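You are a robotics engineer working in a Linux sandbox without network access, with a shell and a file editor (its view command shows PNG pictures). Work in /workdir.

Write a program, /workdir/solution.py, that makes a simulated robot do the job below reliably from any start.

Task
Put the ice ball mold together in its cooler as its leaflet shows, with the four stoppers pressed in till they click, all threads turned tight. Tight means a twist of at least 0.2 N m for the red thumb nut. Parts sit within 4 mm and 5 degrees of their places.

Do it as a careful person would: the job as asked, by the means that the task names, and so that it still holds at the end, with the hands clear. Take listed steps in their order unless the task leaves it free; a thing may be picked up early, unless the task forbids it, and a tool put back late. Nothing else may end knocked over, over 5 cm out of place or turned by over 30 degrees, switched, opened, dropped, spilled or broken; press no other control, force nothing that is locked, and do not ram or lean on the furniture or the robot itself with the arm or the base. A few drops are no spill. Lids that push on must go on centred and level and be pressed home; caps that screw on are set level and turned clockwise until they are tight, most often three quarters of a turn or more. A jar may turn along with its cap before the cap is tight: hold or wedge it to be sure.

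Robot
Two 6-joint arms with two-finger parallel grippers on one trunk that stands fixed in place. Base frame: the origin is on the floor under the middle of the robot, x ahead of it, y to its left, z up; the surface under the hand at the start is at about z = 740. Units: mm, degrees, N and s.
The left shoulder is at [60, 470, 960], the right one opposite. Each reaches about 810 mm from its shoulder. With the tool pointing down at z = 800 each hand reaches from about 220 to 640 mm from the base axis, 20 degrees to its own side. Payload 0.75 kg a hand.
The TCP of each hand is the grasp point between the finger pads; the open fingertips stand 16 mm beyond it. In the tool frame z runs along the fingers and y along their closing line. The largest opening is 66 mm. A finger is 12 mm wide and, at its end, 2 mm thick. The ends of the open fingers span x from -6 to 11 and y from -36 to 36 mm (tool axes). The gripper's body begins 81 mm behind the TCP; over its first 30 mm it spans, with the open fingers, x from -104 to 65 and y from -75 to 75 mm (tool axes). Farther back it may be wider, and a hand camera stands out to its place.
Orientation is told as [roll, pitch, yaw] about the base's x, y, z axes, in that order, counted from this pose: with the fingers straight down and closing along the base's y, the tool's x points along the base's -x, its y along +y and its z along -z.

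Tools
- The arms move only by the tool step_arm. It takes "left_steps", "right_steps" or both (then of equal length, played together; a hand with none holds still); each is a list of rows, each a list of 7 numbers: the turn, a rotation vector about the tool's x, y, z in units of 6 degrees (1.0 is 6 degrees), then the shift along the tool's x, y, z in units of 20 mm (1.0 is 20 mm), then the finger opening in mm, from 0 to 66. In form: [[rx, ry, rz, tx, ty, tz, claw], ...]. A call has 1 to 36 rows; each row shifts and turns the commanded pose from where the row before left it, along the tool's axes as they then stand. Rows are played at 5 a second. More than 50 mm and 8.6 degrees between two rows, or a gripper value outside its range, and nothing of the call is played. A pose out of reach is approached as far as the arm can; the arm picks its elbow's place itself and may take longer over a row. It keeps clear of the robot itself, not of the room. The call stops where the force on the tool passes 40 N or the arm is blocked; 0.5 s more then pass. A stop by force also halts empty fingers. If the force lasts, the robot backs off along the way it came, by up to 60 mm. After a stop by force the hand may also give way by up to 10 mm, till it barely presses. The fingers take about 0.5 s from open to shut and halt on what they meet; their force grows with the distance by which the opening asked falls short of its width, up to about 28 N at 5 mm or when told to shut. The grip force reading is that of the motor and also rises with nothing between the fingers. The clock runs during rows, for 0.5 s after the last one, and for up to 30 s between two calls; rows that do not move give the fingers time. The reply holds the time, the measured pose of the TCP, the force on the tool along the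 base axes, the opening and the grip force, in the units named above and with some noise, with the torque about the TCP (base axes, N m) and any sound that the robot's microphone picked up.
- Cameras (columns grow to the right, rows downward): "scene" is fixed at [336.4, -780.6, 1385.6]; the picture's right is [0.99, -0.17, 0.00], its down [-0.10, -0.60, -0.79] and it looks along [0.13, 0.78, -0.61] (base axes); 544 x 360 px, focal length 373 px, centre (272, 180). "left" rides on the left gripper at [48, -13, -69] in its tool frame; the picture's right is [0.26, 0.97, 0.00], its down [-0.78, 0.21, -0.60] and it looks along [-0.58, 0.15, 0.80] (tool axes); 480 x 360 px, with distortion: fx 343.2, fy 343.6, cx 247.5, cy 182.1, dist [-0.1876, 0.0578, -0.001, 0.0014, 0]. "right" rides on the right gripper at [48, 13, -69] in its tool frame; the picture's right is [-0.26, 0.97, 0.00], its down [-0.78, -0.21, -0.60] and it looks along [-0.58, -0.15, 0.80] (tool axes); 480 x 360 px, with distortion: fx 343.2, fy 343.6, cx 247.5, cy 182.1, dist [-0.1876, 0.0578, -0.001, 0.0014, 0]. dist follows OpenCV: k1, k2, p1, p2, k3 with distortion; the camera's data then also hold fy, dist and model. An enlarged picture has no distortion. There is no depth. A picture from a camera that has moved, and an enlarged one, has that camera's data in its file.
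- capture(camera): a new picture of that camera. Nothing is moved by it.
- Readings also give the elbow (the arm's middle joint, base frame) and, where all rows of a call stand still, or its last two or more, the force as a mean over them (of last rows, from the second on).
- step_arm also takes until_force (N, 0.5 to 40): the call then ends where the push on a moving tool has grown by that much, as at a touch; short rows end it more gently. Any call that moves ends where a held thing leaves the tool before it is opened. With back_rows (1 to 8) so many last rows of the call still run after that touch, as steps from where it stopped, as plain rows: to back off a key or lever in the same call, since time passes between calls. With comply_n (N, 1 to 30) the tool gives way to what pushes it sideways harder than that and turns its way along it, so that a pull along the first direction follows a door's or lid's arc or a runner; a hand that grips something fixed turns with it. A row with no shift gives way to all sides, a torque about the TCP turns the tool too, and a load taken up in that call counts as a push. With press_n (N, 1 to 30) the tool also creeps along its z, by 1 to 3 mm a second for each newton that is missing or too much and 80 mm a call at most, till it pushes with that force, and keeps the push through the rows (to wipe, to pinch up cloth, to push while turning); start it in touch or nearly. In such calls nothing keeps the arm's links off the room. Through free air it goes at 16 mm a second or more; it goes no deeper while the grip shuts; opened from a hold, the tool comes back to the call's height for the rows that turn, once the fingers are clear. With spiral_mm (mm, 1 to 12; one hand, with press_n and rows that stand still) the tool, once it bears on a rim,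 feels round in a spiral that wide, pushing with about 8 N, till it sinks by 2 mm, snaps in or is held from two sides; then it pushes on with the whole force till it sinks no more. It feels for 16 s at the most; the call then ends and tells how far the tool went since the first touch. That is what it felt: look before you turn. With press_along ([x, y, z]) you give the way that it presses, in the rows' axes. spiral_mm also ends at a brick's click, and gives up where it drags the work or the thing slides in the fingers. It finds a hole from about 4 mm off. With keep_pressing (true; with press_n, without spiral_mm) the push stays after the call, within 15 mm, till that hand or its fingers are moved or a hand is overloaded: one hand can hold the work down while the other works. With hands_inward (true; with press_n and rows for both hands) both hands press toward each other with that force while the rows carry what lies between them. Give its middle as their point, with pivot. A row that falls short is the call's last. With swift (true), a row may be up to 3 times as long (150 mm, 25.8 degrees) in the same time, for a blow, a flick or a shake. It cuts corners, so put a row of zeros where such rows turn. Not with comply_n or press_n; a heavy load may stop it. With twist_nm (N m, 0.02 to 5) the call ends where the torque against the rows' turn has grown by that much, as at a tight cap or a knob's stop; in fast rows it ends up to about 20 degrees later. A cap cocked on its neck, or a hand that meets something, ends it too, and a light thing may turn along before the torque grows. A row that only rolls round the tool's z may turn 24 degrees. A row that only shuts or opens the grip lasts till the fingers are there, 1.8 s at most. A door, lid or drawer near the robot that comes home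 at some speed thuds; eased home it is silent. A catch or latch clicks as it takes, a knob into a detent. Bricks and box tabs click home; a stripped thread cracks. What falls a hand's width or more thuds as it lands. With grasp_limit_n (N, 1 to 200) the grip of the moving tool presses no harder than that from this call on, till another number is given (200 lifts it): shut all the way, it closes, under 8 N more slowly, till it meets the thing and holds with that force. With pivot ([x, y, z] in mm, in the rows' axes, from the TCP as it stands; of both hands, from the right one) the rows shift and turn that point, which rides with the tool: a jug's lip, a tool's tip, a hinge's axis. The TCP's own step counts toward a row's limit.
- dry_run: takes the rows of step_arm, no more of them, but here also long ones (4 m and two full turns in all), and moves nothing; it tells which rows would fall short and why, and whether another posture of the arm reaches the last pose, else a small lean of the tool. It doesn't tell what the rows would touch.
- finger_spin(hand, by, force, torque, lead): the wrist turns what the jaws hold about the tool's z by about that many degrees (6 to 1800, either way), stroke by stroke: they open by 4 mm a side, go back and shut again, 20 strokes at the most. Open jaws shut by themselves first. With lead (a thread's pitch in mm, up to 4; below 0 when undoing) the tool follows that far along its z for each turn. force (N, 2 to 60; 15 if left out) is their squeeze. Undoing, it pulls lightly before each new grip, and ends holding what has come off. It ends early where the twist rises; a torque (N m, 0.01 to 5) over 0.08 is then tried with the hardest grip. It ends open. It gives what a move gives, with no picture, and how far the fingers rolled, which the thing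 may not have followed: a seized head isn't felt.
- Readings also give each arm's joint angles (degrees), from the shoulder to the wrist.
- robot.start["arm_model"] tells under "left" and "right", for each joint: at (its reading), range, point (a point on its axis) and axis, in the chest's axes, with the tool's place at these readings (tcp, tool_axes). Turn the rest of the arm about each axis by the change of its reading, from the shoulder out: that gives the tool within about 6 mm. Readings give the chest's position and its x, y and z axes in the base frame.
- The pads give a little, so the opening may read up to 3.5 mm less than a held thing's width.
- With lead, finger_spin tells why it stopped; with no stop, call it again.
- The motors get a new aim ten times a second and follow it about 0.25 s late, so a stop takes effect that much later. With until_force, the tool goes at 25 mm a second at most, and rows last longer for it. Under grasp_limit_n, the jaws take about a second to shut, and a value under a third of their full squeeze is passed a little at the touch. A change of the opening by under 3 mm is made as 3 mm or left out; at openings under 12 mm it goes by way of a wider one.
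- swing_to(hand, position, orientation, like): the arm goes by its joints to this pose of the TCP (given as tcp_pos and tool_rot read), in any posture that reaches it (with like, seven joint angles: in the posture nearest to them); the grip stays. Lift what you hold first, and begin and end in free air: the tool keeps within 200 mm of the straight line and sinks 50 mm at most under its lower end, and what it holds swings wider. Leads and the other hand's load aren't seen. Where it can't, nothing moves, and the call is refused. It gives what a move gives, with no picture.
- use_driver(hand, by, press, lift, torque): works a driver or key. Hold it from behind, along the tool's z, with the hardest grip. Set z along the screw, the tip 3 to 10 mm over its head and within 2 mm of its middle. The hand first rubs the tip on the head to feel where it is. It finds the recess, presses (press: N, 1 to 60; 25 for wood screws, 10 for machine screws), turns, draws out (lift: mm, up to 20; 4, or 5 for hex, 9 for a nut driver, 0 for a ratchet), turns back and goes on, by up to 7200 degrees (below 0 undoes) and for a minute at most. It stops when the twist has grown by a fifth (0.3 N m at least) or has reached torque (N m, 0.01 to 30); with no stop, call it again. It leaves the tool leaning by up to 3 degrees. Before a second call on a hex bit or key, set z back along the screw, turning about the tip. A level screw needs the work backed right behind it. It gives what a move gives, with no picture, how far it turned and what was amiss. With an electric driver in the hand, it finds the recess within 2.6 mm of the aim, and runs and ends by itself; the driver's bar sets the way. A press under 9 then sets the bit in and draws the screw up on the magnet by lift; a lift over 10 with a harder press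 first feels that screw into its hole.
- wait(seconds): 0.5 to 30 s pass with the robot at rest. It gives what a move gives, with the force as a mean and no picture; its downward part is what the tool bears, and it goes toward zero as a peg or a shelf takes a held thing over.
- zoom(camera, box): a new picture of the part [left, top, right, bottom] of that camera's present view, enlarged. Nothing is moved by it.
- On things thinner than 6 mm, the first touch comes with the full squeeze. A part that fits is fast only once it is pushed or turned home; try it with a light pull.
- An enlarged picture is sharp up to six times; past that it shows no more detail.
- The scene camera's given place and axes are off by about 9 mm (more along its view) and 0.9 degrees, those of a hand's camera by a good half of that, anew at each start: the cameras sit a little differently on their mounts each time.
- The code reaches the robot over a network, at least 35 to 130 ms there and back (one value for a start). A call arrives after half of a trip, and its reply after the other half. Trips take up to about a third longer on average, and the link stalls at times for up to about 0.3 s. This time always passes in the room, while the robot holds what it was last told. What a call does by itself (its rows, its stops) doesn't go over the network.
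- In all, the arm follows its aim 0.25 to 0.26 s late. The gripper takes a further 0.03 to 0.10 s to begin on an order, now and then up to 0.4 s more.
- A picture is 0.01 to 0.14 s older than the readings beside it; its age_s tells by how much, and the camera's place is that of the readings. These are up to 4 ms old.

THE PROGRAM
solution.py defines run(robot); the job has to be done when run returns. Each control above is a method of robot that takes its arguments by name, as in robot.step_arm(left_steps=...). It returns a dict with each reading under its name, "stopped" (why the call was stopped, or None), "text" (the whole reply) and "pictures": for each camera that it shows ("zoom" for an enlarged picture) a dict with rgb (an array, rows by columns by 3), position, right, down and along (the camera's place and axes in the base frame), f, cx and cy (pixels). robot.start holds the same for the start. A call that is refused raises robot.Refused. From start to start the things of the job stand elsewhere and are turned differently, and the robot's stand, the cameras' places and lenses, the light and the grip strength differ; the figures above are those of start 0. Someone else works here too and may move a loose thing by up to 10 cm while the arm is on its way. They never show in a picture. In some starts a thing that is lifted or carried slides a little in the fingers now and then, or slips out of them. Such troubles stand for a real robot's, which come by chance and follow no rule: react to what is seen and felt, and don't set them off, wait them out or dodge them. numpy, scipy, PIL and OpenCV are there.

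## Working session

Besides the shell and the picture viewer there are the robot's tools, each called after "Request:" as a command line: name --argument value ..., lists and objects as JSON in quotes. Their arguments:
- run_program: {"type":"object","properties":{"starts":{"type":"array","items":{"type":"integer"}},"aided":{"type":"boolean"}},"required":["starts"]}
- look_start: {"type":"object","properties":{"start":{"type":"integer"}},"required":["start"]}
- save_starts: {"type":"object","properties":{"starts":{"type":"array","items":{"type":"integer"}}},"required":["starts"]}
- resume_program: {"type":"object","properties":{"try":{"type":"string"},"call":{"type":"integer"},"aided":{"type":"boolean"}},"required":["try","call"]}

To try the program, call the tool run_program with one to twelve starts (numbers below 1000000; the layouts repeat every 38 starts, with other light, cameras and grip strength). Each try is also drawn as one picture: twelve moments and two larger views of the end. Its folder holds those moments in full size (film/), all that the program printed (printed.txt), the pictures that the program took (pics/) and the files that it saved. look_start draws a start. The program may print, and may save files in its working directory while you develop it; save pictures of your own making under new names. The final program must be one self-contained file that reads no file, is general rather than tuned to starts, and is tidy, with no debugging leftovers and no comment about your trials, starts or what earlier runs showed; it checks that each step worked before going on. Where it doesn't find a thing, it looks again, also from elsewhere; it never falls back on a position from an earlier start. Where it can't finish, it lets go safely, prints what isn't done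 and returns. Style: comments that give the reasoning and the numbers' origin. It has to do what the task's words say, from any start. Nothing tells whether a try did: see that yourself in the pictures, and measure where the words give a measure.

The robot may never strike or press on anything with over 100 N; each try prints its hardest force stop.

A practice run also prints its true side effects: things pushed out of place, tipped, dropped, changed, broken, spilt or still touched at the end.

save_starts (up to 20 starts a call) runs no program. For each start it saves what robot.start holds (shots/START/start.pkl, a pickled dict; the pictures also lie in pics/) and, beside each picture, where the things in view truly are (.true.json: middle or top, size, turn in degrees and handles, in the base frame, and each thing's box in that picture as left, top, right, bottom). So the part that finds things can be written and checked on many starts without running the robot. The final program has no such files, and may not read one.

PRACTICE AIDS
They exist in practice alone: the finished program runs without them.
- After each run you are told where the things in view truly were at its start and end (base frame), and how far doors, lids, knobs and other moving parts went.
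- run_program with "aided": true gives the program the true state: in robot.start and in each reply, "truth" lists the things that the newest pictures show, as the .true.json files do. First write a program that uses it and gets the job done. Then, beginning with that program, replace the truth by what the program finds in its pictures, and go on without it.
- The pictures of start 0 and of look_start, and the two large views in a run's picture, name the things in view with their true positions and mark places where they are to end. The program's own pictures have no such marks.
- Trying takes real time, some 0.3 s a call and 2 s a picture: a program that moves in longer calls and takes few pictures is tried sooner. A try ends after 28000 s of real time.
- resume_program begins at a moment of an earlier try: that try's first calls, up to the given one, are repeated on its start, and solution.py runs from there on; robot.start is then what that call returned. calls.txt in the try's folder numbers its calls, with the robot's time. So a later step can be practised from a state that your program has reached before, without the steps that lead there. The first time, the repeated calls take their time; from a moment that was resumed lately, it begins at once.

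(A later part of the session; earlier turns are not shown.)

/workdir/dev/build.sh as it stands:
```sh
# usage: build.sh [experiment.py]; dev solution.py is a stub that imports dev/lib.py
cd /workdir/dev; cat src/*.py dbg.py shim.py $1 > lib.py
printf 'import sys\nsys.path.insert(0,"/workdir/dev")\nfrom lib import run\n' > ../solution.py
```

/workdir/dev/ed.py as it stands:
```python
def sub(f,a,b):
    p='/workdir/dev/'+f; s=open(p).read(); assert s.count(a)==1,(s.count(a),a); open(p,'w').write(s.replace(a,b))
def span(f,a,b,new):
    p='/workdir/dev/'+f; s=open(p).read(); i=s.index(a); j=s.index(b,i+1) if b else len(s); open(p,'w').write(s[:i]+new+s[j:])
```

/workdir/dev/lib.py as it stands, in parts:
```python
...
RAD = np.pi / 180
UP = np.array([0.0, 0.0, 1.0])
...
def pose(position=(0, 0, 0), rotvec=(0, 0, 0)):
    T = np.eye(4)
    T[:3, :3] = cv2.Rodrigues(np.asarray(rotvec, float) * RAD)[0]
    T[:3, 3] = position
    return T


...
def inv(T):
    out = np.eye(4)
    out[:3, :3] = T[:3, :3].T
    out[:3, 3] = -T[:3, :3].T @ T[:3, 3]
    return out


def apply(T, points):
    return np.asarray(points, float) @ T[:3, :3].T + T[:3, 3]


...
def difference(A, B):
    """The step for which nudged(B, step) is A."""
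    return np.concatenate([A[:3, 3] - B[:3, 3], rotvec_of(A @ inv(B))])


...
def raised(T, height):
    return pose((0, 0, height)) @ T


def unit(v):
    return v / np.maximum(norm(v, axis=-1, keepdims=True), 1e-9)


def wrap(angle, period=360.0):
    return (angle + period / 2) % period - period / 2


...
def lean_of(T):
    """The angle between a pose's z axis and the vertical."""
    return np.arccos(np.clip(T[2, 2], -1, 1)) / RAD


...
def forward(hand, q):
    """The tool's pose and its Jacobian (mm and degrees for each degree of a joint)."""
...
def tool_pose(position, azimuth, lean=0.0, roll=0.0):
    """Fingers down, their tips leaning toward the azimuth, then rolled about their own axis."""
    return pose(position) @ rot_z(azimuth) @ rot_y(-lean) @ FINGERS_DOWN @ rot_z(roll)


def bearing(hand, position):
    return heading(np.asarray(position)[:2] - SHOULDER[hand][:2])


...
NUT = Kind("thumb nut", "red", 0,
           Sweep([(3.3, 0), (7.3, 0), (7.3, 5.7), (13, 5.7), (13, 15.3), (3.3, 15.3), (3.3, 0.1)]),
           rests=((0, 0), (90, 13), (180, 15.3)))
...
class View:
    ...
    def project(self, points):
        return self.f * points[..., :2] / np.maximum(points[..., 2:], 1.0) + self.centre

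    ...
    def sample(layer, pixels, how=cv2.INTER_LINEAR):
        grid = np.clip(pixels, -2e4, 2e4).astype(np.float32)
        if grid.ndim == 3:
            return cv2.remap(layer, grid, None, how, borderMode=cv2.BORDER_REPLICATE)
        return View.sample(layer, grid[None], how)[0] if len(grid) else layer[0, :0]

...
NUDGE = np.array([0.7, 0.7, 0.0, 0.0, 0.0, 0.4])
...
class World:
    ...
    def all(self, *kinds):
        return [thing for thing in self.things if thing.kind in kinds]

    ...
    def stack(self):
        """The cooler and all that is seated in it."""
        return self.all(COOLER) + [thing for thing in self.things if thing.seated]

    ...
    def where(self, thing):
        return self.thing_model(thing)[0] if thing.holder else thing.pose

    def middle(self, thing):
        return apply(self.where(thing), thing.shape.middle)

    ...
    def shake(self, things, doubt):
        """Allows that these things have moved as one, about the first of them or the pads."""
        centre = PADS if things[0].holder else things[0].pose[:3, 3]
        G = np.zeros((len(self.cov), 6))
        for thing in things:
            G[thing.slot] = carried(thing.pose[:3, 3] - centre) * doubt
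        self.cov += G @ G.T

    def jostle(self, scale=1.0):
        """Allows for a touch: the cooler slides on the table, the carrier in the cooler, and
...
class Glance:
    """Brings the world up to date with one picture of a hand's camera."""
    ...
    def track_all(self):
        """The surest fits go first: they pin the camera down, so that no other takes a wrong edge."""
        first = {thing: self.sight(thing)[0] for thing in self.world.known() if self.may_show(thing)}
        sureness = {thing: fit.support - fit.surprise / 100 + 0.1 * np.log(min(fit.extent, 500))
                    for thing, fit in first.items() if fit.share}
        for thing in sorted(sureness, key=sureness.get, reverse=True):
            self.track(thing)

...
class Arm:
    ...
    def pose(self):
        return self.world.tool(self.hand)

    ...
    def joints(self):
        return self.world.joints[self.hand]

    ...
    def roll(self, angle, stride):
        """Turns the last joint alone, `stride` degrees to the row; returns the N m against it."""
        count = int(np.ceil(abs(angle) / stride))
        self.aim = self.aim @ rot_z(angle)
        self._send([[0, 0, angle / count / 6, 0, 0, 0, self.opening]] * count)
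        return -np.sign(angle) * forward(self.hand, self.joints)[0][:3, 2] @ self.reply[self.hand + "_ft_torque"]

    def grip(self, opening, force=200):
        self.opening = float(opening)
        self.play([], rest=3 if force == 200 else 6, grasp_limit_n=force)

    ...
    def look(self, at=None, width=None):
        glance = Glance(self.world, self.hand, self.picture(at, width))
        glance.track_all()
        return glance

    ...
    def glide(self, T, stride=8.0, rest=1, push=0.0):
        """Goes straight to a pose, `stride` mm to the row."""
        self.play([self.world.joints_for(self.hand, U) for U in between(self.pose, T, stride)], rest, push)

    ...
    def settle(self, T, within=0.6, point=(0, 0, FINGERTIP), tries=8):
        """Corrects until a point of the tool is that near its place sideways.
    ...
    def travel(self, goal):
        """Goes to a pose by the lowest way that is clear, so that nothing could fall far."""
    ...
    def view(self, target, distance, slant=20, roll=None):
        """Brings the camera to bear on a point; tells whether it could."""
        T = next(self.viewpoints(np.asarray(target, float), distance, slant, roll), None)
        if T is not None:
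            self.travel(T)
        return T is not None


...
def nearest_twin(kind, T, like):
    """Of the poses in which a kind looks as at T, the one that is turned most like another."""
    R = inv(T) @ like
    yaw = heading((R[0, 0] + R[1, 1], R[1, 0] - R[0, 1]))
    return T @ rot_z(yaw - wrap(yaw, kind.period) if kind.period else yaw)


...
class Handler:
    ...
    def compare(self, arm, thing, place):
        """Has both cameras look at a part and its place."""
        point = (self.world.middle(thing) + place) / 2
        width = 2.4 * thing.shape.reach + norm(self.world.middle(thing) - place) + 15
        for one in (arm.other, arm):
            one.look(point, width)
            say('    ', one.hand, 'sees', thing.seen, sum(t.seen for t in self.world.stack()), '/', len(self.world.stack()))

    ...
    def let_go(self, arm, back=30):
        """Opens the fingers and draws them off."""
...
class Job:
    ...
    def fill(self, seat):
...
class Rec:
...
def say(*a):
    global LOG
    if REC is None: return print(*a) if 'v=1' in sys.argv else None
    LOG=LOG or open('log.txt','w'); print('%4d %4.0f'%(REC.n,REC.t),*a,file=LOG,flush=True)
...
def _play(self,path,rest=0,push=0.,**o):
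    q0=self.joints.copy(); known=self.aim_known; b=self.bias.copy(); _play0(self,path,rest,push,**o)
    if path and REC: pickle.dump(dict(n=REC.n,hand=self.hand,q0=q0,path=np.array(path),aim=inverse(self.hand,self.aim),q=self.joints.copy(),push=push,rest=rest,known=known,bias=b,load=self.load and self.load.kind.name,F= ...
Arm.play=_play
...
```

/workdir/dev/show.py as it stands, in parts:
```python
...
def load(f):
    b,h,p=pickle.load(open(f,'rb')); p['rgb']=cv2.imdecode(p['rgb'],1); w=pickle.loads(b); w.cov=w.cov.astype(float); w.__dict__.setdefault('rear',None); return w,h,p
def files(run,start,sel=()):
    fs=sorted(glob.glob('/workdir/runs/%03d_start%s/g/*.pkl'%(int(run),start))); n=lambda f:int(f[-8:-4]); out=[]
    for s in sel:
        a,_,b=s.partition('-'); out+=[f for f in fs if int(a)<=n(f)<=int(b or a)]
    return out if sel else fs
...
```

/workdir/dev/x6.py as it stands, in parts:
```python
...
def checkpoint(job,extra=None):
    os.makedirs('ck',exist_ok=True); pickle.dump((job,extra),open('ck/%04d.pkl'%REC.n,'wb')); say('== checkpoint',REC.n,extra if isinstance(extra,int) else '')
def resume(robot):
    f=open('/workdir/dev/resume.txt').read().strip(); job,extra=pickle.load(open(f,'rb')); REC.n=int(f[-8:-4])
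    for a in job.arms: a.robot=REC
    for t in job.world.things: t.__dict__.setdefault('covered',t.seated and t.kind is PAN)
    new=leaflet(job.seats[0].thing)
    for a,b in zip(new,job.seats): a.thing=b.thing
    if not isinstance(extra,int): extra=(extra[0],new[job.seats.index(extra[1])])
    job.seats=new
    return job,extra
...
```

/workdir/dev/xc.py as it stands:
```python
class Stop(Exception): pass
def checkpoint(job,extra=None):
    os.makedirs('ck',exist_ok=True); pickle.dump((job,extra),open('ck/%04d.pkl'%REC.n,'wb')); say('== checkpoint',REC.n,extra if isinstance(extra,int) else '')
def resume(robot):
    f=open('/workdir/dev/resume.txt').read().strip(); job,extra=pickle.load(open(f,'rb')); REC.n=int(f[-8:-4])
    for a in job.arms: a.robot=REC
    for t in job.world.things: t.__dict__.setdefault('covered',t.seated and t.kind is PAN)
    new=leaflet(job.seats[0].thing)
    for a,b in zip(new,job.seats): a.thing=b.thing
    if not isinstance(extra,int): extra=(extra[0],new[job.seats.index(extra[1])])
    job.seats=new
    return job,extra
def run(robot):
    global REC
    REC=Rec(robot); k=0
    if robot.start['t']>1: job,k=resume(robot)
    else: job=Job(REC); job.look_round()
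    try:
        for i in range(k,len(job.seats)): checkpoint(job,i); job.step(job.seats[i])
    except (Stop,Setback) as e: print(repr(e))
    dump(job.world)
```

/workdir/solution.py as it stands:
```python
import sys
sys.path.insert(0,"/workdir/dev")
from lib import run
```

```bash
cd /workdir/dev && export OMP_NUM_THREADS=1 OPENBLAS_NUM_THREADS=1 && cat >> dbg.py <<'EOF'
def flute(g,t,Ns=(24,)):
    T=g.world.where(t); T=pose(T[:3,3]); a=np.arange(0,360,1.)*RAD; out=np.c_[np.cos(a),np.sin(a),0*a]; eye=apply(inv(T),g.camera[:3,3]); v=0
    for z in (8,10,12):
        px=g.view.project(apply(inv(g.camera)@T,12.7*out+UP*z)); v=v+np.log(g.view.sample(g.view.image,px)[:,0]+8)
    wt=np.clip(out@unit(eye*(1,1,0))-.6,0,1); v=v-np.convolve(np.r_[v[-7:],v,v[:7]],np.ones(15)/15,'valid')
    c=[np.sum(wt*v*np.exp(1j*N*a))/wt.sum() for N in Ns]
    return [(round(abs(x),3),round(np.angle(x)/RAD/N,1)) for x,N in zip(c,Ns)]
EOF
sh build.sh x6.py; python - <<'EOF'
from show import *
for f in files(25,1,['541-542','583-584']):
    w,h,p=load(f); g=Glance(w,h,p); g.track_all(); t=[t for t in w.all(NUT) if t.pose[2,3]>800][0]
    print(h,[float(a) for a,b in flute(g,t,range(16,30))])
EOF
```

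```text
right [0.016, 0.009, 0.016, 0.052, 0.096, 0.137, 0.165, 0.172, 0.159, 0.13, 0.093, 0.056, 0.025, 0.009]
left [0.02, 0.029, 0.037, 0.044, 0.056, 0.07, 0.081, 0.082, 0.073, 0.059, 0.044, 0.034, 0.028, 0.023]
right [0.008, 0.014, 0.035, 0.07, 0.111, 0.15, 0.174, 0.18, 0.164, 0.132, 0.092, 0.053, 0.022, 0.01]
left [0.012, 0.019, 0.043, 0.082, 0.126, 0.163, 0.184, 0.183, 0.16, 0.125, 0.087, 0.057, 0.037, 0.023]
```

```bash
cd /workdir/dev && cat xc.py > x6.py; cat >> x6.py <<'EOF'
def tr():
    return ' '.join('%s%s y%d t%d'%(x['name'].split()[-1][:2],[int(c) for c in x['centre']],x['yaw'],x['tilt']) for x in (REC.truth['things'] if isinstance(REC.truth,dict) else REC.truth) if any(n in x['name'] for n in('nut','carrier','plate')) and x['centre'][0]<480).replace(', ',',')
def rel(job,t,seat): return difference(nearest_twin(t.kind,job.world.where(t),seat.pose()),seat.pose())
def see(job,arm,t,seat,tag,s=1): w=job.world; w.jostle(s); w.shake([t],(.3,.3,1,.3,.3,1)); job.handler.compare(arm,t,seat.pose()[:3,3]); say(tag,rel(job,t,seat))
def experiment(job,plan,seat):
    w=job.world; h=job.handler; arm=plan.arm; t=arm.load; H=arm.hand; A=(job,arm,t,seat)
    h.let_go(arm); see(*A,'rests'); seat.thing,t.seated=t,True
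    P=lambda: tool_pose(t.pose[:3,3]+UP*22,bearing(H,t.pose[:3,3]),0,-150)
    arm.travel(raised(P(),25)); see(*A,'rests')
    arm.glide(P(),5)
    while rel(job,t,seat)[2]>0.6:
        arm.settle(P(),0.6)
        a=min(300,360*(rel(job,t,seat)[2]-.2)); arm.grip(0,8); tq=arm.roll(a,24)
        arm.grip(36); arm.roll(-a,24); see(*A,'spun',2)
    arm.glide(raised(arm.pose,30))
def tight(job,seat,z,x,most=200):
    arm=job.arms[1]; t=seat.thing; H=arm.hand; w=job.world; A=(job,arm,t,seat); arm.opening=36.
    P=lambda r=-100: tool_pose(t.pose[:3,3]+UP*z,bearing(H,t.pose[:3,3]),0,r)@pose((-x,0,0))
    arm.travel(raised(P(),28)); see(*A,'rests'); arm.glide(P(),5); arm.settle(P(),.4); say('== z',z,'x',x,difference(arm.pose,P()))
    arm.grip(0); q0=arm.joints[5]; a=0; T=arm.pose; n=0; f0=None
    while a<most and n<14:
        a+=6
        if x: arm.glide(P(a-100),rest=0); tq=-forward(H,arm.joints)[0][:3,2]@arm.reply[H+'_ft_torque']
        else: tq=arm.roll(6,6)
        F=arm.reply[H+'_ft_force']
        w.shake(w.stack(),.3*NUDGE); w.shake([t],(.2,.2,.2,1,1,1)); g=arm.look(w.middle(t),50); f=flute(g,t,(23,))[0][1]; n+=tq>.12 or n>0
        say('  a',a,'lag %.1f tq %.2f gap %.1f dnut %.1f'%(arm.joints[5]-q0-a,tq,arm.gap,wrap((f0 or 0)-f-3,360/23)+3),(inv(arm.pose)@t.pose)[:3,3],'tilt %.1f'%lean_of(t.pose),F,tr()); f0=f
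        if arm.gap<23.5: break
    arm.grip(36); see(*A,'after',2); arm.glide(raised(arm.pose,28))
def run(robot):
    global REC
    REC=Rec(robot); job,k=resume(robot)
    try:
        for i in range(k,14): job.fill(job.seats[i])
        checkpoint(job,14)
        for i,z,x in PLAN: tight(job,job.seats[i],z,x)
    except (Stop,Setback) as e: print(repr(e))
PLAN=((12,18.5,0),(13,18.5,0),(12,18.5,3),(13,21,3))
EOF
sh build.sh x6.py; python -c "import lib"
```

```text
(no output)
```

Request:
resume_program --try "024_start1" --call 410 --aided true

```text
start 1: the program ran to its end; ended at 1041 s after 375 calls; force stops 0; side effects: none; picture: runs/027_start1/film.png
truly, at the start (base frame, mm): mold cooler middle [427.0, 87.0, 768.0], turned -89.0 degrees; water pan middle [386.0, -117.0, 763.0], turned -89.0 degrees; mold carrier middle [550.0, -114.0, 789.0], turned -89.0 degrees; blue mold cup middle [388.0, 430.0, 766.0], turned -89.0 degrees; white mold dome middle [468.0, 431.0, 770.0], turned -89.0 degrees; blue mold cup middle [389.0, 363.0, 766.0], turned -89.0 degrees; white mold dome middle [469.0, 364.0, 770.0], turned -89.0 degrees; blue mold cup middle [390.0, 296.0, 766.0], turned -89.0 degrees; white mold dome middle [470.0, 297.0, 770.0], turned -89.0 degrees; blue mold cup middle [392.0, 229.0, 766.0], turned -89.0 degrees; white mold dome middle [472.0, 230.0, 770.0], turned -89.0 degrees; clamp plate middle [369.0, -307.0, 761.0], turned -89.0 degrees; cooler hood middle [541.0, -304.0, 808.0], turned -89.0 degrees; orange stopper middle [548.0, 444.0, 761.0], turned -89.0 degrees; orange stopper middle [549.0, 402.0, 761.0], turned -89.0 degrees; orange stopper middle [549.0, 360.0, 761.0], turned -89.0 degrees
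truly, at the end (base frame, mm): mold cooler middle [338.0, 62.0, 768.0], turned -92.0 degrees; mold carrier middle [338.0, 62.0, 821.0], turned -3.0 degrees; blue mold cup middle [370.0, 27.0, 799.0], turned 53.0 degrees; white mold dome middle [307.0, 97.0, 832.0], turned -3.0 degrees; blue mold cup middle [374.0, 95.0, 799.0], turned -61.0 degrees; white mold dome middle [371.0, 26.0, 832.0], turned 73.0 degrees; blue mold cup middle [306.0, 97.0, 799.0], turned -37.0 degrees; white mold dome middle [374.0, 94.0, 832.0], turned 75.0 degrees; blue mold cup middle [302.0, 29.0, 799.0], turned -165.0 degrees; white mold dome middle [303.0, 28.0, 832.0], turned -121.0 degrees; clamp plate middle [340.0, 62.0, 854.0], turned -2.0 degrees; cooler hood middle [541.0, -304.0, 808.0], turned -89.0 degrees; orange stopper middle [548.0, 444.0, 761.0], turned -89.0 degrees; orange stopper middle [549.0, 402.0, 761.0], turned -89.0 degrees; orange stopper middle [549.0, 360.0, 761.0], turned -89.0 degrees; orange stopper middle [550.0, 318.0, 761.0], turned -89.0 degrees
```

```bash
cd /workdir && cut -c1-220 runs/027_start1/log.txt | grep -v "sees\|miss" | sed -n '/checkpoint/,$p' | cut -c11- | sed 's/ca\[.*pl/pl/; s/  */ /g' | head -120
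```

```text
== checkpoint 597 14
rests [-0.09 -0.14 0.04 -0.1 0.16 0. ]
== z 18.5 x 0 [ 0.46 0.16 0.99 -0.04 -0.03 0.16]
 a 6 lag -0.0 tq 0.05 gap 24.8 dnut 7.6 [ 0.35 0.11 19.62] tilt 0.2 [-7.3, 7.1, 0.5] pl[340,61,854] y-1 t0
 a 12 lag -0.2 tq 0.08 gap 24.8 dnut 6.0 [ 0.3 0.08 19.66] tilt 0.5 [-7.1, 7.8, 0.1] pl[340,61,854] y-1 t0
 a 18 lag -0.4 tq 0.08 gap 24.8 dnut 5.5 [ 0.29 0.08 19.66] tilt 0.5 [-6.8, 8.7, -0.2] pl[340,61,854] y-1 t0
 a 24 lag -0.3 tq 0.07 gap 24.8 dnut 6.4 [ 0.27 0.08 19.68] tilt 0.5 [-8.5, 8.6, 0.7] pl[339,61,854] y-1 t0
 a 30 lag -0.2 tq 0.06 gap 24.8 dnut 6.0 [ 0.28 0.08 19.67] tilt 0.6 [-5.0, 6.0, -0.2] pl[340,61,854] y-1 t0
 a 36 lag -0.4 tq 0.09 gap 24.8 dnut 6.1 [ 0.26 0.06 19.71] tilt 0.6 [-3.6, 4.3, 0.3] pl[340,61,854] y-1 t0
 a 42 lag -0.6 tq 0.07 gap 24.8 dnut 5.5 [ 0.25 0.07 19.72] tilt 0.6 [-6.8, 6.9, -0.4] pl[340,61,854] y-1 t0
 a 48 lag -0.5 tq 0.11 gap 24.8 dnut 7.2 [ 0.19 0.04 19.78] tilt 0.6 [-6.2, 5.9, 0.0] pl[339,62,854] y-1 t0
 a 54 lag -0.5 tq 0.08 gap 24.8 dnut 5.6 [ 0.2 0.04 19.78] tilt 0.6 [-9.7, 10.6, -0.6] pl[339,62,854] y-1 t0
 a 60 lag -0.5 tq 0.12 gap 24.8 dnut 6.3 [ 0.16 0.05 19.8 ] tilt 0.7 [-9.5, 10.7, 0.1] pl[339,62,854] y-1 t0
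 a 66 lag -0.5 tq 0.08 gap 24.8 dnut 5.5 [ 0.19 0.14 19.79] tilt 0.6 [-7.0, 6.1, 0.1] pl[339,62,854] y-1 t0
 a 72 lag -0.6 tq 0.12 gap 24.8 dnut 5.6 [ 0.25 0.14 19.73] tilt 0.6 [-7.6, 8.1, -0.1] pl[339,62,854] y-1 t0
 a 78 lag -0.7 tq 0.15 gap 24.8 dnut 5.8 [ 0.22 0.15 19.77] tilt 0.6 [-5.9, 7.0, 1.1] pl[339,62,854] y-1 t0
 a 84 lag -0.6 tq 0.15 gap 24.8 dnut 6.3 [ 0.21 0.11 19.78] tilt 0.6 [-6.3, 5.8, 0.5] pl[339,62,854] y-1 t0
 a 90 lag -1.0 tq 0.16 gap 24.6 dnut 5.2 [ 0.27 0.13 19.71] tilt 0.6 [-9.0, 9.3, 0.0] pl[339,62,854] y-1 t0
 a 96 lag -0.3 tq 0.07 gap 24.6 dnut 7.0 [ 0.41 0.08 19.59] tilt 0.4 [0.1, -0.7, 2.2] pl[340,62,854] y-1 t0
 a 102 lag -0.6 tq 0.13 gap 24.6 dnut 5.9 [ 0.35 0.06 19.62] tilt 0.5 [-6.5, 6.0, 0.6] pl[340,62,854] y-1 t0
 a 108 lag -1.1 tq 0.15 gap 24.6 dnut 5.4 [ 0.31 0.08 19.63] tilt 0.5 [-7.9, 9.1, 0.3] pl[340,62,854] y-1 t0
 a 114 lag -0.9 tq 0.20 gap 24.6 dnut 6.2 [ 0.3 0.06 19.66] tilt 0.5 [-0.7, -0.2, 0.4] pl[340,62,854] y-1 t0
 a 120 lag -1.0 tq 0.21 gap 24.6 dnut 5.8 [ 0.29 0.07 19.68] tilt 0.5 [-6.9, 6.0, -0.4] pl[340,62,854] y-1 t0
 a 126 lag -1.0 tq 0.19 gap 24.6 dnut 5.6 [ 0.28 0.09 19.69] tilt 0.5 [-10.9, 10.6, -0.2] pl[340,62,854] y-1 t0
 a 132 lag -1.0 tq 0.19 gap 24.6 dnut 3.3 [-0.18 0. 19.64] tilt 0.6 [-10.9, 11.8, 0.7] pl[340,62,854] y-1 t0
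 a 138 lag -0.2 tq 0.08 gap 24.1 dnut 4.9 [-0.17 -0.06 19.57] tilt 0.4 [0.4, -0.6, 1.8] pl[340,62,854] y-1 t0
after [-0.39 -0.85 -0.21 -0.06 0.29 0. ]
rests [-0.29 0.03 0.12 0. 0.17 -0. ]
== z 18.5 x 0 [ 0.54 0.07 -1.2 0.1 -0.01 -0.06]
 a 6 lag -0.5 tq 0.06 gap 24.8 dnut 5.4 [ 0.03 0.01 17.29] tilt 0.2 [6.6, -12.6, 0.2] pl[340,62,854] y-1 t0
 a 12 lag -1.0 tq 0.12 gap 24.8 dnut 5.4 [-0.02 -0.01 17.31] tilt 0.4 [6.7, -11.9, 0.0] pl[340,62,854] y-1 t0
 a 18 lag -1.2 tq 0.20 gap 24.8 dnut 6.0 [-0.08 0.01 17.31] tilt 0.6 [5.0, -11.4, 0.4] pl[340,62,854] y-1 t0
 a 24 lag -1.0 tq 0.14 gap 24.8 dnut 6.1 [-0.09 0.02 17.28] tilt 0.7 [7.3, -13.3, 0.0] pl[340,62,854] y-1 t0
 a 30 lag -1.2 tq 0.18 gap 24.8 dnut 5.5 [-0.06 0.01 17.26] tilt 0.7 [7.4, -13.0, 0.3] pl[340,62,854] y-1 t0
 a 36 lag -1.5 tq 0.19 gap 24.8 dnut 5.9 [-0.06 0.03 17.25] tilt 0.6 [6.0, -13.7, 0.3] pl[340,62,854] y-1 t0
 a 42 lag -1.4 tq 0.21 gap 24.8 dnut 6.0 [-0.08 0.04 17.28] tilt 0.6 [7.0, -12.6, -0.6] pl[340,62,854] y-1 t0
 a 48 lag -1.7 tq 0.24 gap 24.8 dnut 5.6 [-0.09 0.04 17.31] tilt 0.6 [6.1, -13.1, -0.4] pl[340,62,854] y-1 t0
 a 54 lag -1.5 tq 0.26 gap 24.8 dnut 6.0 [-0.04 -0.02 17.27] tilt 0.5 [7.1, -13.3, -0.2] pl[340,62,854] y-1 t0
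 a 60 lag -2.0 tq 0.25 gap 24.8 dnut 5.4 [-0.06 -0.01 17.29] tilt 0.5 [6.5, -12.3, 0.1] pl[340,62,854] y-1 t0
 a 66 lag -1.8 tq 0.27 gap 24.6 dnut 4.8 [-0.07 0.06 17.34] tilt 0.4 [5.9, -11.7, 0.5] pl[340,62,854] y-1 t0
 a 72 lag -2.0 tq 0.25 gap 24.4 dnut 0.7 [-0.43 -0. 17.36] tilt 0.5 [7.1, -13.6, -1.1] pl[340,62,854] y-1 t0
 a 78 lag -2.1 tq 0.32 gap 24.1 dnut 4.0 [-0.51 0.04 17.46] tilt 0.5 [3.4, -6.6, -0.4] pl[340,62,854] y-1 t0
 a 84 lag -2.5 tq 0.33 gap 24.1 dnut 4.9 [-0.58 0.06 17.46] tilt 0.5 [6.7, -12.8, 0.4] pl[340,62,854] y-1 t0
 a 90 lag -2.4 tq 0.37 gap 24.1 dnut 4.8 [-0.63 0.06 17.46] tilt 0.5 [5.1, -10.2, -0.5] pl[340,62,854] y-2 t0
after [ 0.12 -0.06 -0.09 -0.31 -0.22 -0. ]
rests [-0.14 -0.47 -0.01 -0.02 0.36 -0. ]
== z 18.5 x 3 [ 0.49 -0.46 -0.83 0.02 -0.1 -0.13]
 a 6 lag -1.4 tq 0.29 gap 24.6 dnut 3.0 [ 2.22 0.14 17.85] tilt 0.3 [-2.0, 1.6, 0.5] pl[340,62,854] y-2 t0
 a 12 lag -2.0 tq 0.35 gap 24.6 dnut 5.2 [ 1.99 0.14 18.3 ] tilt 0.4 [-9.6, 10.1, -1.0] pl[340,62,854] y-2 t0
 a 18 lag -2.3 tq 0.47 gap 24.6 dnut 6.5 [ 1.91 0.16 18.33] tilt 0.6 [-11.1, 9.7, 0.0] pl[340,62,854] y-2 t0
 a 24 lag -0.4 tq 0.10 gap 24.6 dnut 7.4 [ 1.68 0.29 18.78] tilt 0.7 [-4.2, 3.4, -0.7] pl[339,62,854] y-1 t0
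 a 30 lag -2.1 tq 0.40 gap 24.8 dnut 0.9 [ 2. 0.22 18.58] tilt 0.8 [1.6, -3.8, 0.8] pl[340,62,854] y-2 t0
 a 36 lag -1.5 tq 0.29 gap 24.8 dnut 0.8 [ 2.94 0.18 18.76] tilt 0.9 [-13.1, 14.7, 0.2] pl[340,62,854] y-2 t0
 a 42 lag -0.8 tq 0.18 gap 24.4 dnut -0.3 [ 3.41 0.13 18.79] tilt 0.8 [4.9, -4.7, -0.5] pl[340,62,854] y-2 t0
 a 48 lag -1.9 tq 0.36 gap 24.4 dnut 0.4 [ 3.29 0.13 18.91] tilt 0.8 [-5.8, 5.6, 0.5] pl[340,62,854] y-2 t0
 a 54 lag -1.9 tq 0.35 gap 24.4 dnut 4.1 [ 3.05 0.16 19.29] tilt 0.9 [-5.3, 6.2, 0.2] pl[339,62,854] y-2 t0
 a 60 lag -2.8 tq 0.54 gap 24.4 dnut 4.1 [ 2.94 0.18 19.25] tilt 0.9 [-6.1, 5.8, -0.2] pl[339,62,854] y-2 t0
 a 66 lag -3.1 tq 0.54 gap 24.4 dnut 5.0 [ 3.14 0.14 19.11] tilt 0.9 [-7.2, 7.7, 0.2] pl[339,62,854] y-2 t0
 a 72 lag -3.5 tq 0.53 gap 24.4 dnut 4.7 [ 3.32 0.17 19.01] tilt 0.9 [-12.1, 13.5, -0.3] pl[339,62,854] y-2 t0
 a 78 lag -2.7 tq 0.46 gap 24.8 dnut 1.4 [ 3.14 0.17 19.16] tilt 0.8 [-8.8, 8.3, 0.6] pl[340,62,854] y-2 t0
 a 84 lag -1.9 tq 0.33 gap 25.0 dnut -0.3 [ 3.67 0.18 19.17] tilt 0.9 [-6.3, 7.6, -0.1] pl[340,62,854] y-2 t0
after [ 0.02 -0.56 -0.4 0.14 -0.53 -0. ]
rests [-0.18 -0.14 0.13 -0.09 -0.1 -0. ]
== z 21 x 3 [-0.26 -0.09 -1.04 0.07 0.13 0.03]
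 a 6 lag -3.2 tq 0.53 gap 24.4 dnut 4.6 [ 2.72 -0.04 20.13] tilt 0.1 [2.0, -5.6, 0.2] pl[340,62,854] y-2 t0
 a 12 lag -3.5 tq 0.56 gap 24.4 dnut 4.7 [ 2.75 -0.02 20.23] tilt 0.3 [2.9, -3.8, -0.7] pl[340,62,854] y-2 t0
 a 18 lag -2.8 tq 0.47 gap 24.8 dnut 0.9 [ 3.57 0.01 20.21] tilt 0.4 [2.0, -3.2, 0.2] pl[340,62,854] y-2 t0
 a 24 lag -0.7 tq 0.11 gap 24.8 dnut 2.3 [ 4.1 0.04 20.58] tilt 0.4 [-0.9, 2.4, 0.0] pl[340,62,854] y-2 t0
 a 30 lag -1.6 tq 0.26 gap 24.8 dnut 0.2 [ 3.66 0.07 20.62] tilt 0.4 [2.7, -5.7, 0.1] pl[340,62,854] y-2 t0
 a 36 lag -1.3 tq 0.20 gap 24.4 dnut -1.3 [ 3.22 0.15 20.61] tilt 0.7 [5.6, -7.9, -1.1] pl[340,62,854] y-2 t0
 a 42 lag -2.3 tq 0.32 gap 24.4 dnut 1.1 [ 2.33 0.11 20.64] tilt 0.6 [-0.6, -0.3, 0.3] pl[340,62,854] y-2 t0
 a 48 lag -3.4 tq 0.58 gap 24.4 dnut 1.0 [ 2.42 0.07 20.85] tilt 0.5 [-4.5, 4.3, 0.5] pl[340,62,854] y-2 t0
 a 54 lag -2.8 tq 0.44 gap 24.8 dnut -0.3 [ 2.35 0.13 20.97] tilt 0.5 [-1.7, 3.2, 0.1] pl[340,62,854] y-2 t0
 a 60 lag -2.3 tq 0.38 gap 24.8 dnut 0.5 [ 2.57 0.13 20.99] tilt 0.6 [0.0, -0.6, 1.2] pl[340,62,854] y-2 t0
 a 66 lag -1.1 tq 0.16 gap 24.6 dnut -0.3 [ 1.82 0.18 21.61] tilt 0.5 [-5.6, 10.9, 0.3] pl[340,62,854] y-2 t0
 a 72 lag -2.0 tq 0.32 gap 24.4 dnut 0.0 [ 1.92 0.18 21.63] tilt 0.7 [-2.6, 2.2, 0.8] pl[340,62,854] y-2 t0
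 a 78 lag -3.2 tq 0.49 gap 24.4 dnut 0.7 [ 2.12 0.17 21.59] tilt 0.7 [-2.2, 3.3, -0.8] pl[340,62,854] y-2 t0
 a 84 lag -3.4 tq 0.51 gap 24.6 dnut 0.3 [ 2.87 0.16 21.62] tilt 0.7 [-5.2, 7.0, -0.2] pl[340,62,854] y-2 t0
after [ 0.12 0.06 -0.16 0.19 -0.35 -0. ]
```

```bash
cd /workdir/dev && python - <<'EOF'
from ed import *
span('x6.py','''def run(robot):
    global REC
    REC=Rec(robot); job,k=resume(robot)''','','''def run(robot):
    global REC
    REC=Rec(robot); job,k=resume(robot)
    try:
        job.fill(job.seats[12])
        checkpoint(job,14)
        for i in range(3): tight(job,job.seats[12],19.5,3,150)
    except (Stop,Setback) as e: print(repr(e))
''')
sub('x6.py','while a<most and n<14:','while a<most:')
EOF
sh build.sh x6.py; python -c "import lib"; echo /workdir/runs/024_start1/ck/0137.pkl > resume.txt
```

```text
(no output)
```

Request:
resume_program --try "024_start1" --call 137 --aided true

```text
start 1: the program ran to its end; ended at 522 s after 281 calls; force stops 0; side effects: none; picture: runs/028_start1/film.png
truly, at the start (base frame, mm): mold cooler middle [427.0, 87.0, 768.0], turned -89.0 degrees; water pan middle [386.0, -117.0, 763.0], turned -89.0 degrees; mold carrier middle [550.0, -114.0, 789.0], turned -89.0 degrees; blue mold cup middle [388.0, 430.0, 766.0], turned -89.0 degrees; white mold dome middle [468.0, 431.0, 770.0], turned -89.0 degrees; blue mold cup middle [389.0, 363.0, 766.0], turned -89.0 degrees; white mold dome middle [469.0, 364.0, 770.0], turned -89.0 degrees; blue mold cup middle [390.0, 296.0, 766.0], turned -89.0 degrees; white mold dome middle [470.0, 297.0, 770.0], turned -89.0 degrees; blue mold cup middle [392.0, 229.0, 766.0], turned -89.0 degrees; white mold dome middle [472.0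, 230.0, 770.0], turned -89.0 degrees; clamp plate middle [369.0, -307.0, 761.0], turned -89.0 degrees; cooler hood middle [541.0, -304.0, 808.0], turned -89.0 degrees; orange stopper middle [548.0, 444.0, 761.0], turned -89.0 degrees; orange stopper middle [549.0, 402.0, 761.0], turned -89.0 degrees; orange stopper middle [549.0, 360.0, 761.0], turned -89.0 degrees
truly, at the end (base frame, mm): mold cooler middle [340.0, 61.0, 768.0], turned -95.0 degrees; water pan middle [341.0, 62.0, 765.0], turned -5.0 degrees; mold carrier middle [340.0, 61.0, 821.0], turned -6.0 degrees; blue mold cup middle [388.0, 430.0, 766.0], turned -89.0 degrees; white mold dome middle [468.0, 431.0, 770.0], turned -89.0 degrees; blue mold cup middle [389.0, 363.0, 766.0], turned -89.0 degrees; white mold dome middle [469.0, 364.0, 770.0], turned -89.0 degrees; blue mold cup middle [390.0, 296.0, 766.0], turned -89.0 degrees; white mold dome middle [470.0, 297.0, 770.0], turned -89.0 degrees; blue mold cup middle [392.0, 229.0, 766.0], turned -89.0 degrees; white mold dome middle [472.0, 230.0, 770.0], turned -89.0 degrees; clamp plate middle [369.0, -307.0, 761.0], turned -89.0 degrees; cooler hood middle [541.0, -304.0, 808.0], turned -89.0 degrees; orange stopper middle [548.0, 444.0, 761.0], turned -89.0 degrees; orange stopper middle [549.0, 402.0, 761.0], turned -89.0 degrees; orange stopper middle [549.0, 360.0, 761.0], turned -89.0 degrees
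```

```bash
cd /workdir && cut -c1-220 runs/028_start1/log.txt | grep -v "sees\|miss" | tail -n +10 | cut -c11- | sed 's/tilt.*ca\[/[/; s/  */ /g' | head -120
```

```text
rests [-0.2 -0.12 6.29 -0.31 0.4 0. ]
spun [-0.13 -0.2 5.52 -0.28 0.17 0. ]
spun [-0.14 -0.18 4.64 -0.19 0.16 0. ]
spun [-0.14 -0.06 3.77 -0.2 0.07 -0. ]
spun [-0.03 -0.17 2.93 -0.27 0. 0. ]
spun [-0.03 -0.2 2. -0.3 -0.18 0. ]
spun [-0.01 -0.26 1.3 -0.29 -0.04 0. ]
spun [-0.07 -0.18 0.42 -0.25 -0.05 -0. ]
== checkpoint 226 14
rests [-0.19 -0.19 0.44 -0.24 0.1 0. ]
== z 19.5 x 3 [-0.08 0.22 -0.9 0.07 0.14 0.17]
 a 6 lag -0.3 tq 0.04 gap 24.8 dnut 9.5 [ 2.88 0.19 19.66] [337,62,822] y-1 t0 pl[369,-307,761] y-89 t0
 a 12 lag -0.3 tq 0.03 gap 24.8 dnut 6.6 [ 2.93 0.14 19.36] [337,62,822] y-1 t0 pl[369,-307,761] y-89 t0
 a 18 lag -0.2 tq 0.06 gap 24.8 dnut 6.2 [ 2.86 0.05 19.39] [337,62,822] y-1 t0 pl[369,-307,761] y-89 t0
 a 24 lag -0.6 tq 0.04 gap 24.8 dnut 5.3 [ 2.89 0.07 19.31] [337,62,822] y-1 t0 pl[369,-307,761] y-89 t0
 a 30 lag -0.5 tq 0.02 gap 24.8 dnut 6.3 [ 2.91 0.05 19.32] [338,62,822] y-1 t0 pl[369,-307,761] y-89 t0
 a 36 lag -0.5 tq 0.07 gap 24.8 dnut 6.5 [ 2.94 0.03 19.25] [337,62,822] y-1 t0 pl[369,-307,761] y-89 t0
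 a 42 lag -0.5 tq 0.07 gap 24.8 dnut 6.0 [ 2.87 0.08 19.55] [338,62,822] y-1 t0 pl[369,-307,761] y-89 t0
 a 48 lag -0.9 tq 0.13 gap 24.8 dnut 5.2 [ 2.91 0.07 19.44] [338,63,822] y-1 t0 pl[369,-307,761] y-89 t0
 a 54 lag -1.4 tq 0.16 gap 24.8 dnut 5.0 [ 2.86 0.07 19.43] [338,63,822] y-1 t0 pl[369,-307,761] y-89 t0
 a 60 lag -1.4 tq 0.24 gap 24.8 dnut 4.9 [ 2.78 0.06 19.53] [337,63,822] y-1 t1 pl[369,-307,761] y-89 t0
 a 66 lag -1.5 tq 0.21 gap 24.4 dnut -0.3 [ 2.73 0.12 19.84] [337,63,822] y-1 t1 pl[369,-307,761] y-89 t0
 a 72 lag -2.2 tq 0.30 gap 24.4 dnut 3.5 [ 2.72 0.19 19.78] [337,63,822] y-1 t1 pl[369,-307,761] y-89 t0
 a 78 lag -2.3 tq 0.33 gap 24.4 dnut 4.6 [ 3.05 0.09 19.53] [337,62,822] y-1 t1 pl[369,-307,761] y-89 t0
 a 84 lag -2.4 tq 0.41 gap 24.4 dnut 5.1 [ 2.96 0.19 19.99] [337,62,823] y-1 t1 pl[369,-307,761] y-89 t0
 a 90 lag -3.1 tq 0.47 gap 24.6 dnut -0.1 [ 3.29 0.33 20.55] [337,62,823] y-1 t1 pl[369,-307,761] y-89 t0
 a 96 lag -3.0 tq 0.45 gap 24.8 dnut -0.5 [ 3.24 -0. 18.9 ] [337,62,822] y-1 t1 pl[369,-307,761] y-89 t0
 a 102 lag -2.3 tq 0.31 gap 24.8 dnut -1.1 [ 2.39 0.01 18.42] [337,62,821] y-1 t0 pl[369,-307,761] y-89 t0
 a 108 lag -1.4 tq 0.15 gap 24.4 dnut -0.1 [ 2.03 0.09 19.38] [337,62,823] y-1 t0 pl[369,-307,761] y-89 t0
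 a 114 lag -3.0 tq 0.42 gap 24.4 dnut 0.0 [ 2.09 0.17 19.84] [337,62,823] y-1 t0 pl[369,-307,761] y-89 t0
 a 120 lag -3.4 tq 0.49 gap 24.6 dnut -0.2 [ 3.06 0.13 19.54] [337,62,823] y-2 t0 pl[369,-307,761] y-89 t0
 a 126 lag -2.8 tq 0.44 gap 24.8 dnut -0.6 [ 2.56 0.14 19.59] [337,62,823] y-2 t0 pl[369,-307,761] y-89 t0
 a 132 lag -2.2 tq 0.30 gap 24.8 dnut -0.4 [ 3.08 0.22 19.72] [337,62,823] y-2 t0 pl[369,-307,761] y-89 t0
 a 138 lag -1.5 tq 0.20 gap 24.4 dnut -0.6 [ 2.41 0.25 19.87] [337,62,823] y-2 t0 pl[369,-307,761] y-89 t0
 a 144 lag -3.0 tq 0.39 gap 24.4 dnut 0.0 [ 3.39 0. 18.97] [338,62,821] y-2 t0 pl[369,-307,761] y-89 t0
 a 150 lag -3.6 tq 0.50 gap 24.6 dnut 0.2 [ 3.23 -0.09 18.72] [338,62,821] y-2 t0 pl[369,-307,761] y-89 t0
after [-0.14 0.17 -0.12 0.21 -0.13 0. ]
rests [-0.23 0.05 0.1 -0.03 0.11 0. ]
== z 19.5 x 3 [ 0.16 0.61 0.32 0.22 -0. -0.13]
 a 6 lag -1.9 tq 0.33 gap 24.8 dnut 5.9 [ 4.19 -0.03 20.26] [338,62,821] y-2 t0 pl[369,-307,761] y-89 t0
 a 12 lag -1.4 tq 0.26 gap 24.8 dnut 4.5 [ 4.48 0.02 20.71] [337,62,821] y-2 t0 pl[369,-307,761] y-89 t0
 a 18 lag -1.2 tq 0.22 gap 24.4 dnut 9.2 [ 4.6 0.02 20.77] [337,62,821] y-1 t0 pl[369,-307,761] y-89 t0
 a 24 lag -2.2 tq 0.41 gap 24.4 dnut 2.5 [ 4.62 0.01 20.75] [337,62,821] y-1 t0 pl[369,-307,761] y-89 t0
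 a 30 lag -2.9 tq 0.53 gap 24.6 dnut 2.8 [ 4.81 0.12 20.71] [337,62,821] y-1 t0 pl[369,-307,761] y-89 t0
 a 36 lag -2.4 tq 0.36 gap 24.8 dnut 5.0 [ 4.56 0.03 20.77] [337,62,822] y-1 t0 pl[369,-307,761] y-89 t0
 a 42 lag -1.5 tq 0.29 gap 24.8 dnut -1.3 [ 3.79 0.06 20.73] [337,63,822] y-1 t0 pl[369,-307,761] y-89 t0
 a 48 lag -1.1 tq 0.14 gap 24.4 dnut -2.2 [ 2.96 0.1 20.65] [337,62,822] y-1 t0 pl[369,-307,761] y-89 t0
 a 54 lag -2.5 tq 0.38 gap 24.4 dnut 1.8 [ 2.69 -0.01 20.7 ] [337,63,822] y-1 t0 pl[369,-307,761] y-89 t0
 a 60 lag -2.9 tq 0.45 gap 24.6 dnut -0.2 [ 2.59 -0.01 20.7 ] [337,63,822] y-1 t1 pl[369,-307,761] y-89 t0
 a 66 lag -2.3 tq 0.33 gap 24.8 dnut 0.1 [ 2.05 0.03 20.85] [337,63,822] y-1 t1 pl[369,-307,761] y-89 t0
 a 72 lag -1.6 tq 0.27 gap 24.8 dnut 0.2 [ 2.14 0.27 21.78] [337,62,823] y-2 t1 pl[369,-307,761] y-89 t0
 a 78 lag -0.8 tq 0.15 gap 24.4 dnut -0.6 [ 2.29 0.2 21.53] [337,62,823] y-2 t1 pl[369,-307,761] y-89 t0
 a 84 lag -2.4 tq 0.39 gap 24.4 dnut -0.2 [ 2.18 0.21 21.63] [337,62,823] y-2 t1 pl[369,-307,761] y-89 t0
 a 90 lag -2.9 tq 0.47 gap 24.6 dnut -0.1 [ 2.22 0.21 21.47] [337,62,823] y-2 t1 pl[369,-307,761] y-89 t0
 a 96 lag -2.2 tq 0.38 gap 24.8 dnut -0.5 [ 2.28 0.19 21.29] [337,62,823] y-2 t1 pl[369,-307,761] y-89 t0
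 a 102 lag -1.7 tq 0.28 gap 24.8 dnut -0.2 [ 1.81 -0.01 20.28] [337,62,822] y-2 t1 pl[369,-307,761] y-89 t0
 a 108 lag -0.9 tq 0.11 gap 24.4 dnut -0.6 [ 1.19 0.01 20.51] [337,62,822] y-2 t1 pl[369,-307,761] y-89 t0
 a 114 lag -2.6 tq 0.38 gap 24.1 dnut -0.4 [ 0.62 0.1 20.54] [337,62,822] y-2 t1 pl[369,-307,761] y-89 t0
 a 120 lag -2.6 tq 0.42 gap 24.4 dnut 0.9 [ 1.26 -0.17 22.06] [338,63,824] y-4 t1 pl[369,-307,761] y-89 t0
 a 126 lag -3.1 tq 0.48 gap 24.6 dnut 1.5 [-0.63 -0.08 20.28] [339,63,823] y-5 t1 pl[369,-307,761] y-89 t0
 a 132 lag -2.3 tq 0.37 gap 24.6 dnut -1.8 [-0.14 -0.6 20.52] [339,62,823] y-5 t0 pl[369,-307,761] y-89 t0
 a 138 lag -1.8 tq 0.29 gap 23.9 dnut 2.5 [-2.11 -0.86 19.45] [339,61,823] y-5 t0 pl[369,-307,761] y-89 t0
 a 144 lag -2.3 tq 0.33 gap 23.9 dnut -2.0 [-1.1 -1.3 20.54] [340,60,823] y-6 t1 pl[369,-307,761] y-89 t0
 a 150 lag -1.5 tq 0.23 gap 23.3 dnut 2.9 [-4.44 -0.56 18.51] [340,61,821] y-6 t0 pl[369,-307,761] y-89 t0
after [-0.21 -0.17 0.01 1.07 0.38 0. ]
rests [-0.31 0.08 0.24 0.48 0.47 0. ]
== z 19.5 x 3 [ 0.57 0.28 0.47 -0.07 -0.03 -0.12]
 a 6 lag -2.9 tq 0.51 gap 24.8 dnut 3.4 [ 3.51 0.44 21.49] [340,61,822] y-6 t1 pl[369,-307,761] y-89 t0
 a 12 lag -2.3 tq 0.36 gap 24.8 dnut -1.9 [ 3.86 0.34 21.12] [340,61,822] y-6 t0 pl[369,-307,761] y-89 t0
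 a 18 lag -1.6 tq 0.23 gap 24.8 dnut 0.6 [ 4.28 0.28 20.61] [340,61,821] y-6 t0 pl[369,-307,761] y-89 t0
 a 24 lag -1.6 tq 0.24 gap 24.4 dnut -0.1 [ 4.59 0.2 20.39] [340,61,821] y-6 t0 pl[369,-307,761] y-89 t0
 a 30 lag -2.9 tq 0.46 gap 24.4 dnut -0.1 [ 4.81 0.14 20.53] [340,61,821] y-6 t0 pl[369,-307,761] y-89 t0
 a 36 lag -3.0 tq 0.46 gap 24.8 dnut 0.3 [ 4.99 0.13 20.71] [340,61,821] y-6 t0 pl[369,-307,761] y-89 t0
 a 42 lag -2.6 tq 0.35 gap 24.8 dnut -0.9 [ 4.62 0.14 20.87] [340,61,821] y-6 t0 pl[369,-307,761] y-89 t0
 a 48 lag -1.7 tq 0.27 gap 24.8 dnut 0.4 [ 3.93 0.21 21.44] [340,61,822] y-6 t0 pl[369,-307,761] y-89 t0
 a 54 lag -1.7 tq 0.20 gap 24.4 dnut -2.1 [ 4.05 0.1 20.31] [340,61,821] y-6 t0 pl[369,-307,761] y-89 t0
 a 60 lag -3.1 tq 0.44 gap 24.4 dnut 0.9 [ 3.74 0.06 20.39] [340,61,821] y-6 t0 pl[369,-307,761] y-89 t0
 a 66 lag -3.2 tq 0.47 gap 24.8 dnut 1.0 [ 3.97 0.07 20.61] [340,61,821] y-6 t0 pl[369,-307,761] y-89 t0
 a 72 lag -2.8 tq 0.34 gap 24.8 dnut -1.2 [ 3.67 0.08 20.73] [340,61,821] y-6 t0 pl[369,-307,761] y-89 t0
 a 78 lag -1.9 tq 0.23 gap 24.8 dnut 0.3 [ 3.3 0.09 20.86] [340,61,821] y-6 t0 pl[369,-307,761] y-89 t0
 a 84 lag -2.1 tq 0.21 gap 24.4 dnut -0.7 [ 3.05 0.12 20.97] [340,61,821] y-6 t0 pl[369,-307,761] y-89 t0
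 a 90 lag -3.1 tq 0.44 gap 24.4 dnut -0.1 [ 3.02 0.14 20.93] [340,61,821] y-6 t0 pl[369,-307,761] y-89 t0
 a 96 lag -3.0 tq 0.45 gap 24.8 dnut -0.1 [ 3.11 0.16 20.95] [340,61,821] y-6 t0 pl[369,-307,761] y-89 t0
 a 102 lag -2.9 tq 0.38 gap 24.8 dnut -0.4 [ 3.1 0.11 20.89] [340,61,821] y-6 t0 pl[369,-307,761] y-89 t0
 a 108 lag -1.8 tq 0.23 gap 24.8 dnut -0.3 [ 3.33 0.14 20.92] [340,61,821] y-6 t0 pl[369,-307,761] y-89 t0
 a 114 lag -2.1 tq 0.23 gap 24.4 dnut -1.0 [ 3.38 0.12 20.66] [340,61,821] y-6 t0 pl[369,-307,761] y-89 t0
 a 120 lag -3.3 tq 0.40 gap 24.4 dnut 0.2 [ 3.34 0.11 20.74] [340,61,821] y-6 t0 pl[369,-307,761] y-89 t0
 a 126 lag -3.8 tq 0.44 gap 24.6 dnut -0.2 [ 3.46 0.15 20.79] [340,61,821] y-6 t0 pl[369,-307,761] y-89 t0
 a 132 lag -2.6 tq 0.35 gap 25.0 dnut -0.5 [ 3.44 0.13 20.88] [340,61,821] y-6 t0 pl[369,-307,761] y-89 t0
 a 138 lag -2.2 tq 0.26 gap 24.8 dnut 0.1 [ 3.56 0.12 20.81] [340,61,821] y-6 t0 pl[369,-307,761] y-89 t0
 a 144 lag -1.9 tq 0.25 gap 24.4 dnut -1.1 [ 3.26 0.18 20.64] [340,61,821] y-6 t0 pl[369,-307,761] y-89 t0
 a 150 lag -3.4 tq 0.42 gap 24.4 dnut 0.4 [ 3.39 0.16 20.6 ] [340,61,821] y-6 t0 pl[369,-307,761] y-89 t0
after [-0.14 0.15 -0.05 0.2 -0.33 -0. ]
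```

```bash
cd /workdir && grep "spun\|rests\|plan" runs/027_start1/log.txt | cut -c11- | awk '{gsub(/\[/," "); printf "%s %s; ", $1, $4}'
```

```text
plan left; rests 5.95; rests 5.91; spun 5.17; spun 4.38; spun 3.48; spun 2.69; spun 1.83; spun 1.16; spun 0.1; plan left; rests 5.87; rests 5.9; spun 5.12; spun 4.35; spun 3.66; spun 2.72; spun 1.97; spun 1.14; spun 0.28; rests 0.04; rests 0.12; rests -0.01; rests 0.13; 
```

```bash
cd /workdir/dev && python - <<'EOF'
from ed import *
span('x6.py','def tight(','','''class Tw:
    def __init__(s,job,seat,r=-100,z=19,x=2.5):
        s.job,s.seat,s.r,s.z,s.x=job,seat,r,z,x; arm=s.arm=job.arms[1]; t=s.t=seat.thing; arm.opening=36.
        arm.travel(raised(s.P(),28)); see(job,arm,t,seat,'rests'); arm.glide(s.P(),5); arm.settle(s.P(),.4)
        if not hasattr(t,'ang'): t.ang=0; t.f=None
        s.meas(0); arm.grip(0); s.meas(0); say('== gripped',round(t.ang,1))
    def P(s): return tool_pose(s.t.pose[:3,3]+UP*s.z,bearing('left',s.t.pose[:3,3]),0,s.r)@pose((-s.x,0,0))
    def meas(s,d):
        w=s.job.world; t=s.t; w.shake(w.stack(),.3*NUDGE); w.shake([t],(.2,.2,.1,1,1,1)); g=s.arm.look(w.middle(t),45); f=flute(g,t,(23,))[0][1]
        if t.f is not None: t.ang+=wrap(t.f-f-d/2,360/23)+d/2
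        t.f=f
    def go(s,d,n,push=0,upto=9):
        out=[]
        for k in range(n):
            s.r+=d; arm=s.arm; arm.glide(s.P(),rest=0,push=push); tq=-forward('left',arm.joints)[0][:3,2]@arm.reply['left_ft_torque']; F=arm.reply['left_ft_force']; s.meas(d)
            out.append('%.0f:%.2f'%(s.t.ang,tq))
            if tq>upto: break
        say('d',d,'push',push,'Fz',F[2],' '.join(out))
    def end(s): s.arm.glide(s.P()); s.arm.grip(36); s.meas(0); s.arm.glide(raised(s.arm.pose,28))
def A(job):
    job.fill(job.seats[12]); checkpoint(job,14)
    w=Tw(job,job.seats[12]); w.go(4,40,2,.25); w.go(-4,10,2); w.go(4,14,25,.25); w.go(-4,10,25); w.go(4,14,-3,.3); w.end()
    w=Tw(job,job.seats[12]); w.go(2,20,2,.45); w.go(-3,15,2); w.end()
def B(job):
    for i in (12,13): job.fill(job.seats[i])
    checkpoint(job,14)
    for lim in (.15,.3,.42,.5):
        for i in (12,13): w=Tw(job,job.seats[i]); w.go(4,25,2,lim); w.end()
    for i in (12,13): w=Tw(job,job.seats[i],0); w.go(-3,25,2); w.go(4,30,2,.5); w.end()
def run(robot):
    global REC
    REC=Rec(robot); job,k=resume(robot)
    try: (A if k<12 else B)(job)
    except (Stop,Setback) as e: print(repr(e))
''')
sub('x6.py',"f=open('/workdir/dev/resume.txt').read().strip();","f='/workdir/runs/024_start1/ck/%04d.pkl'%(137 if robot.start['t']<400 else 410);")
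EOF
sh build.sh x6.py; python -c "import lib"
```

```text
(no output)
```

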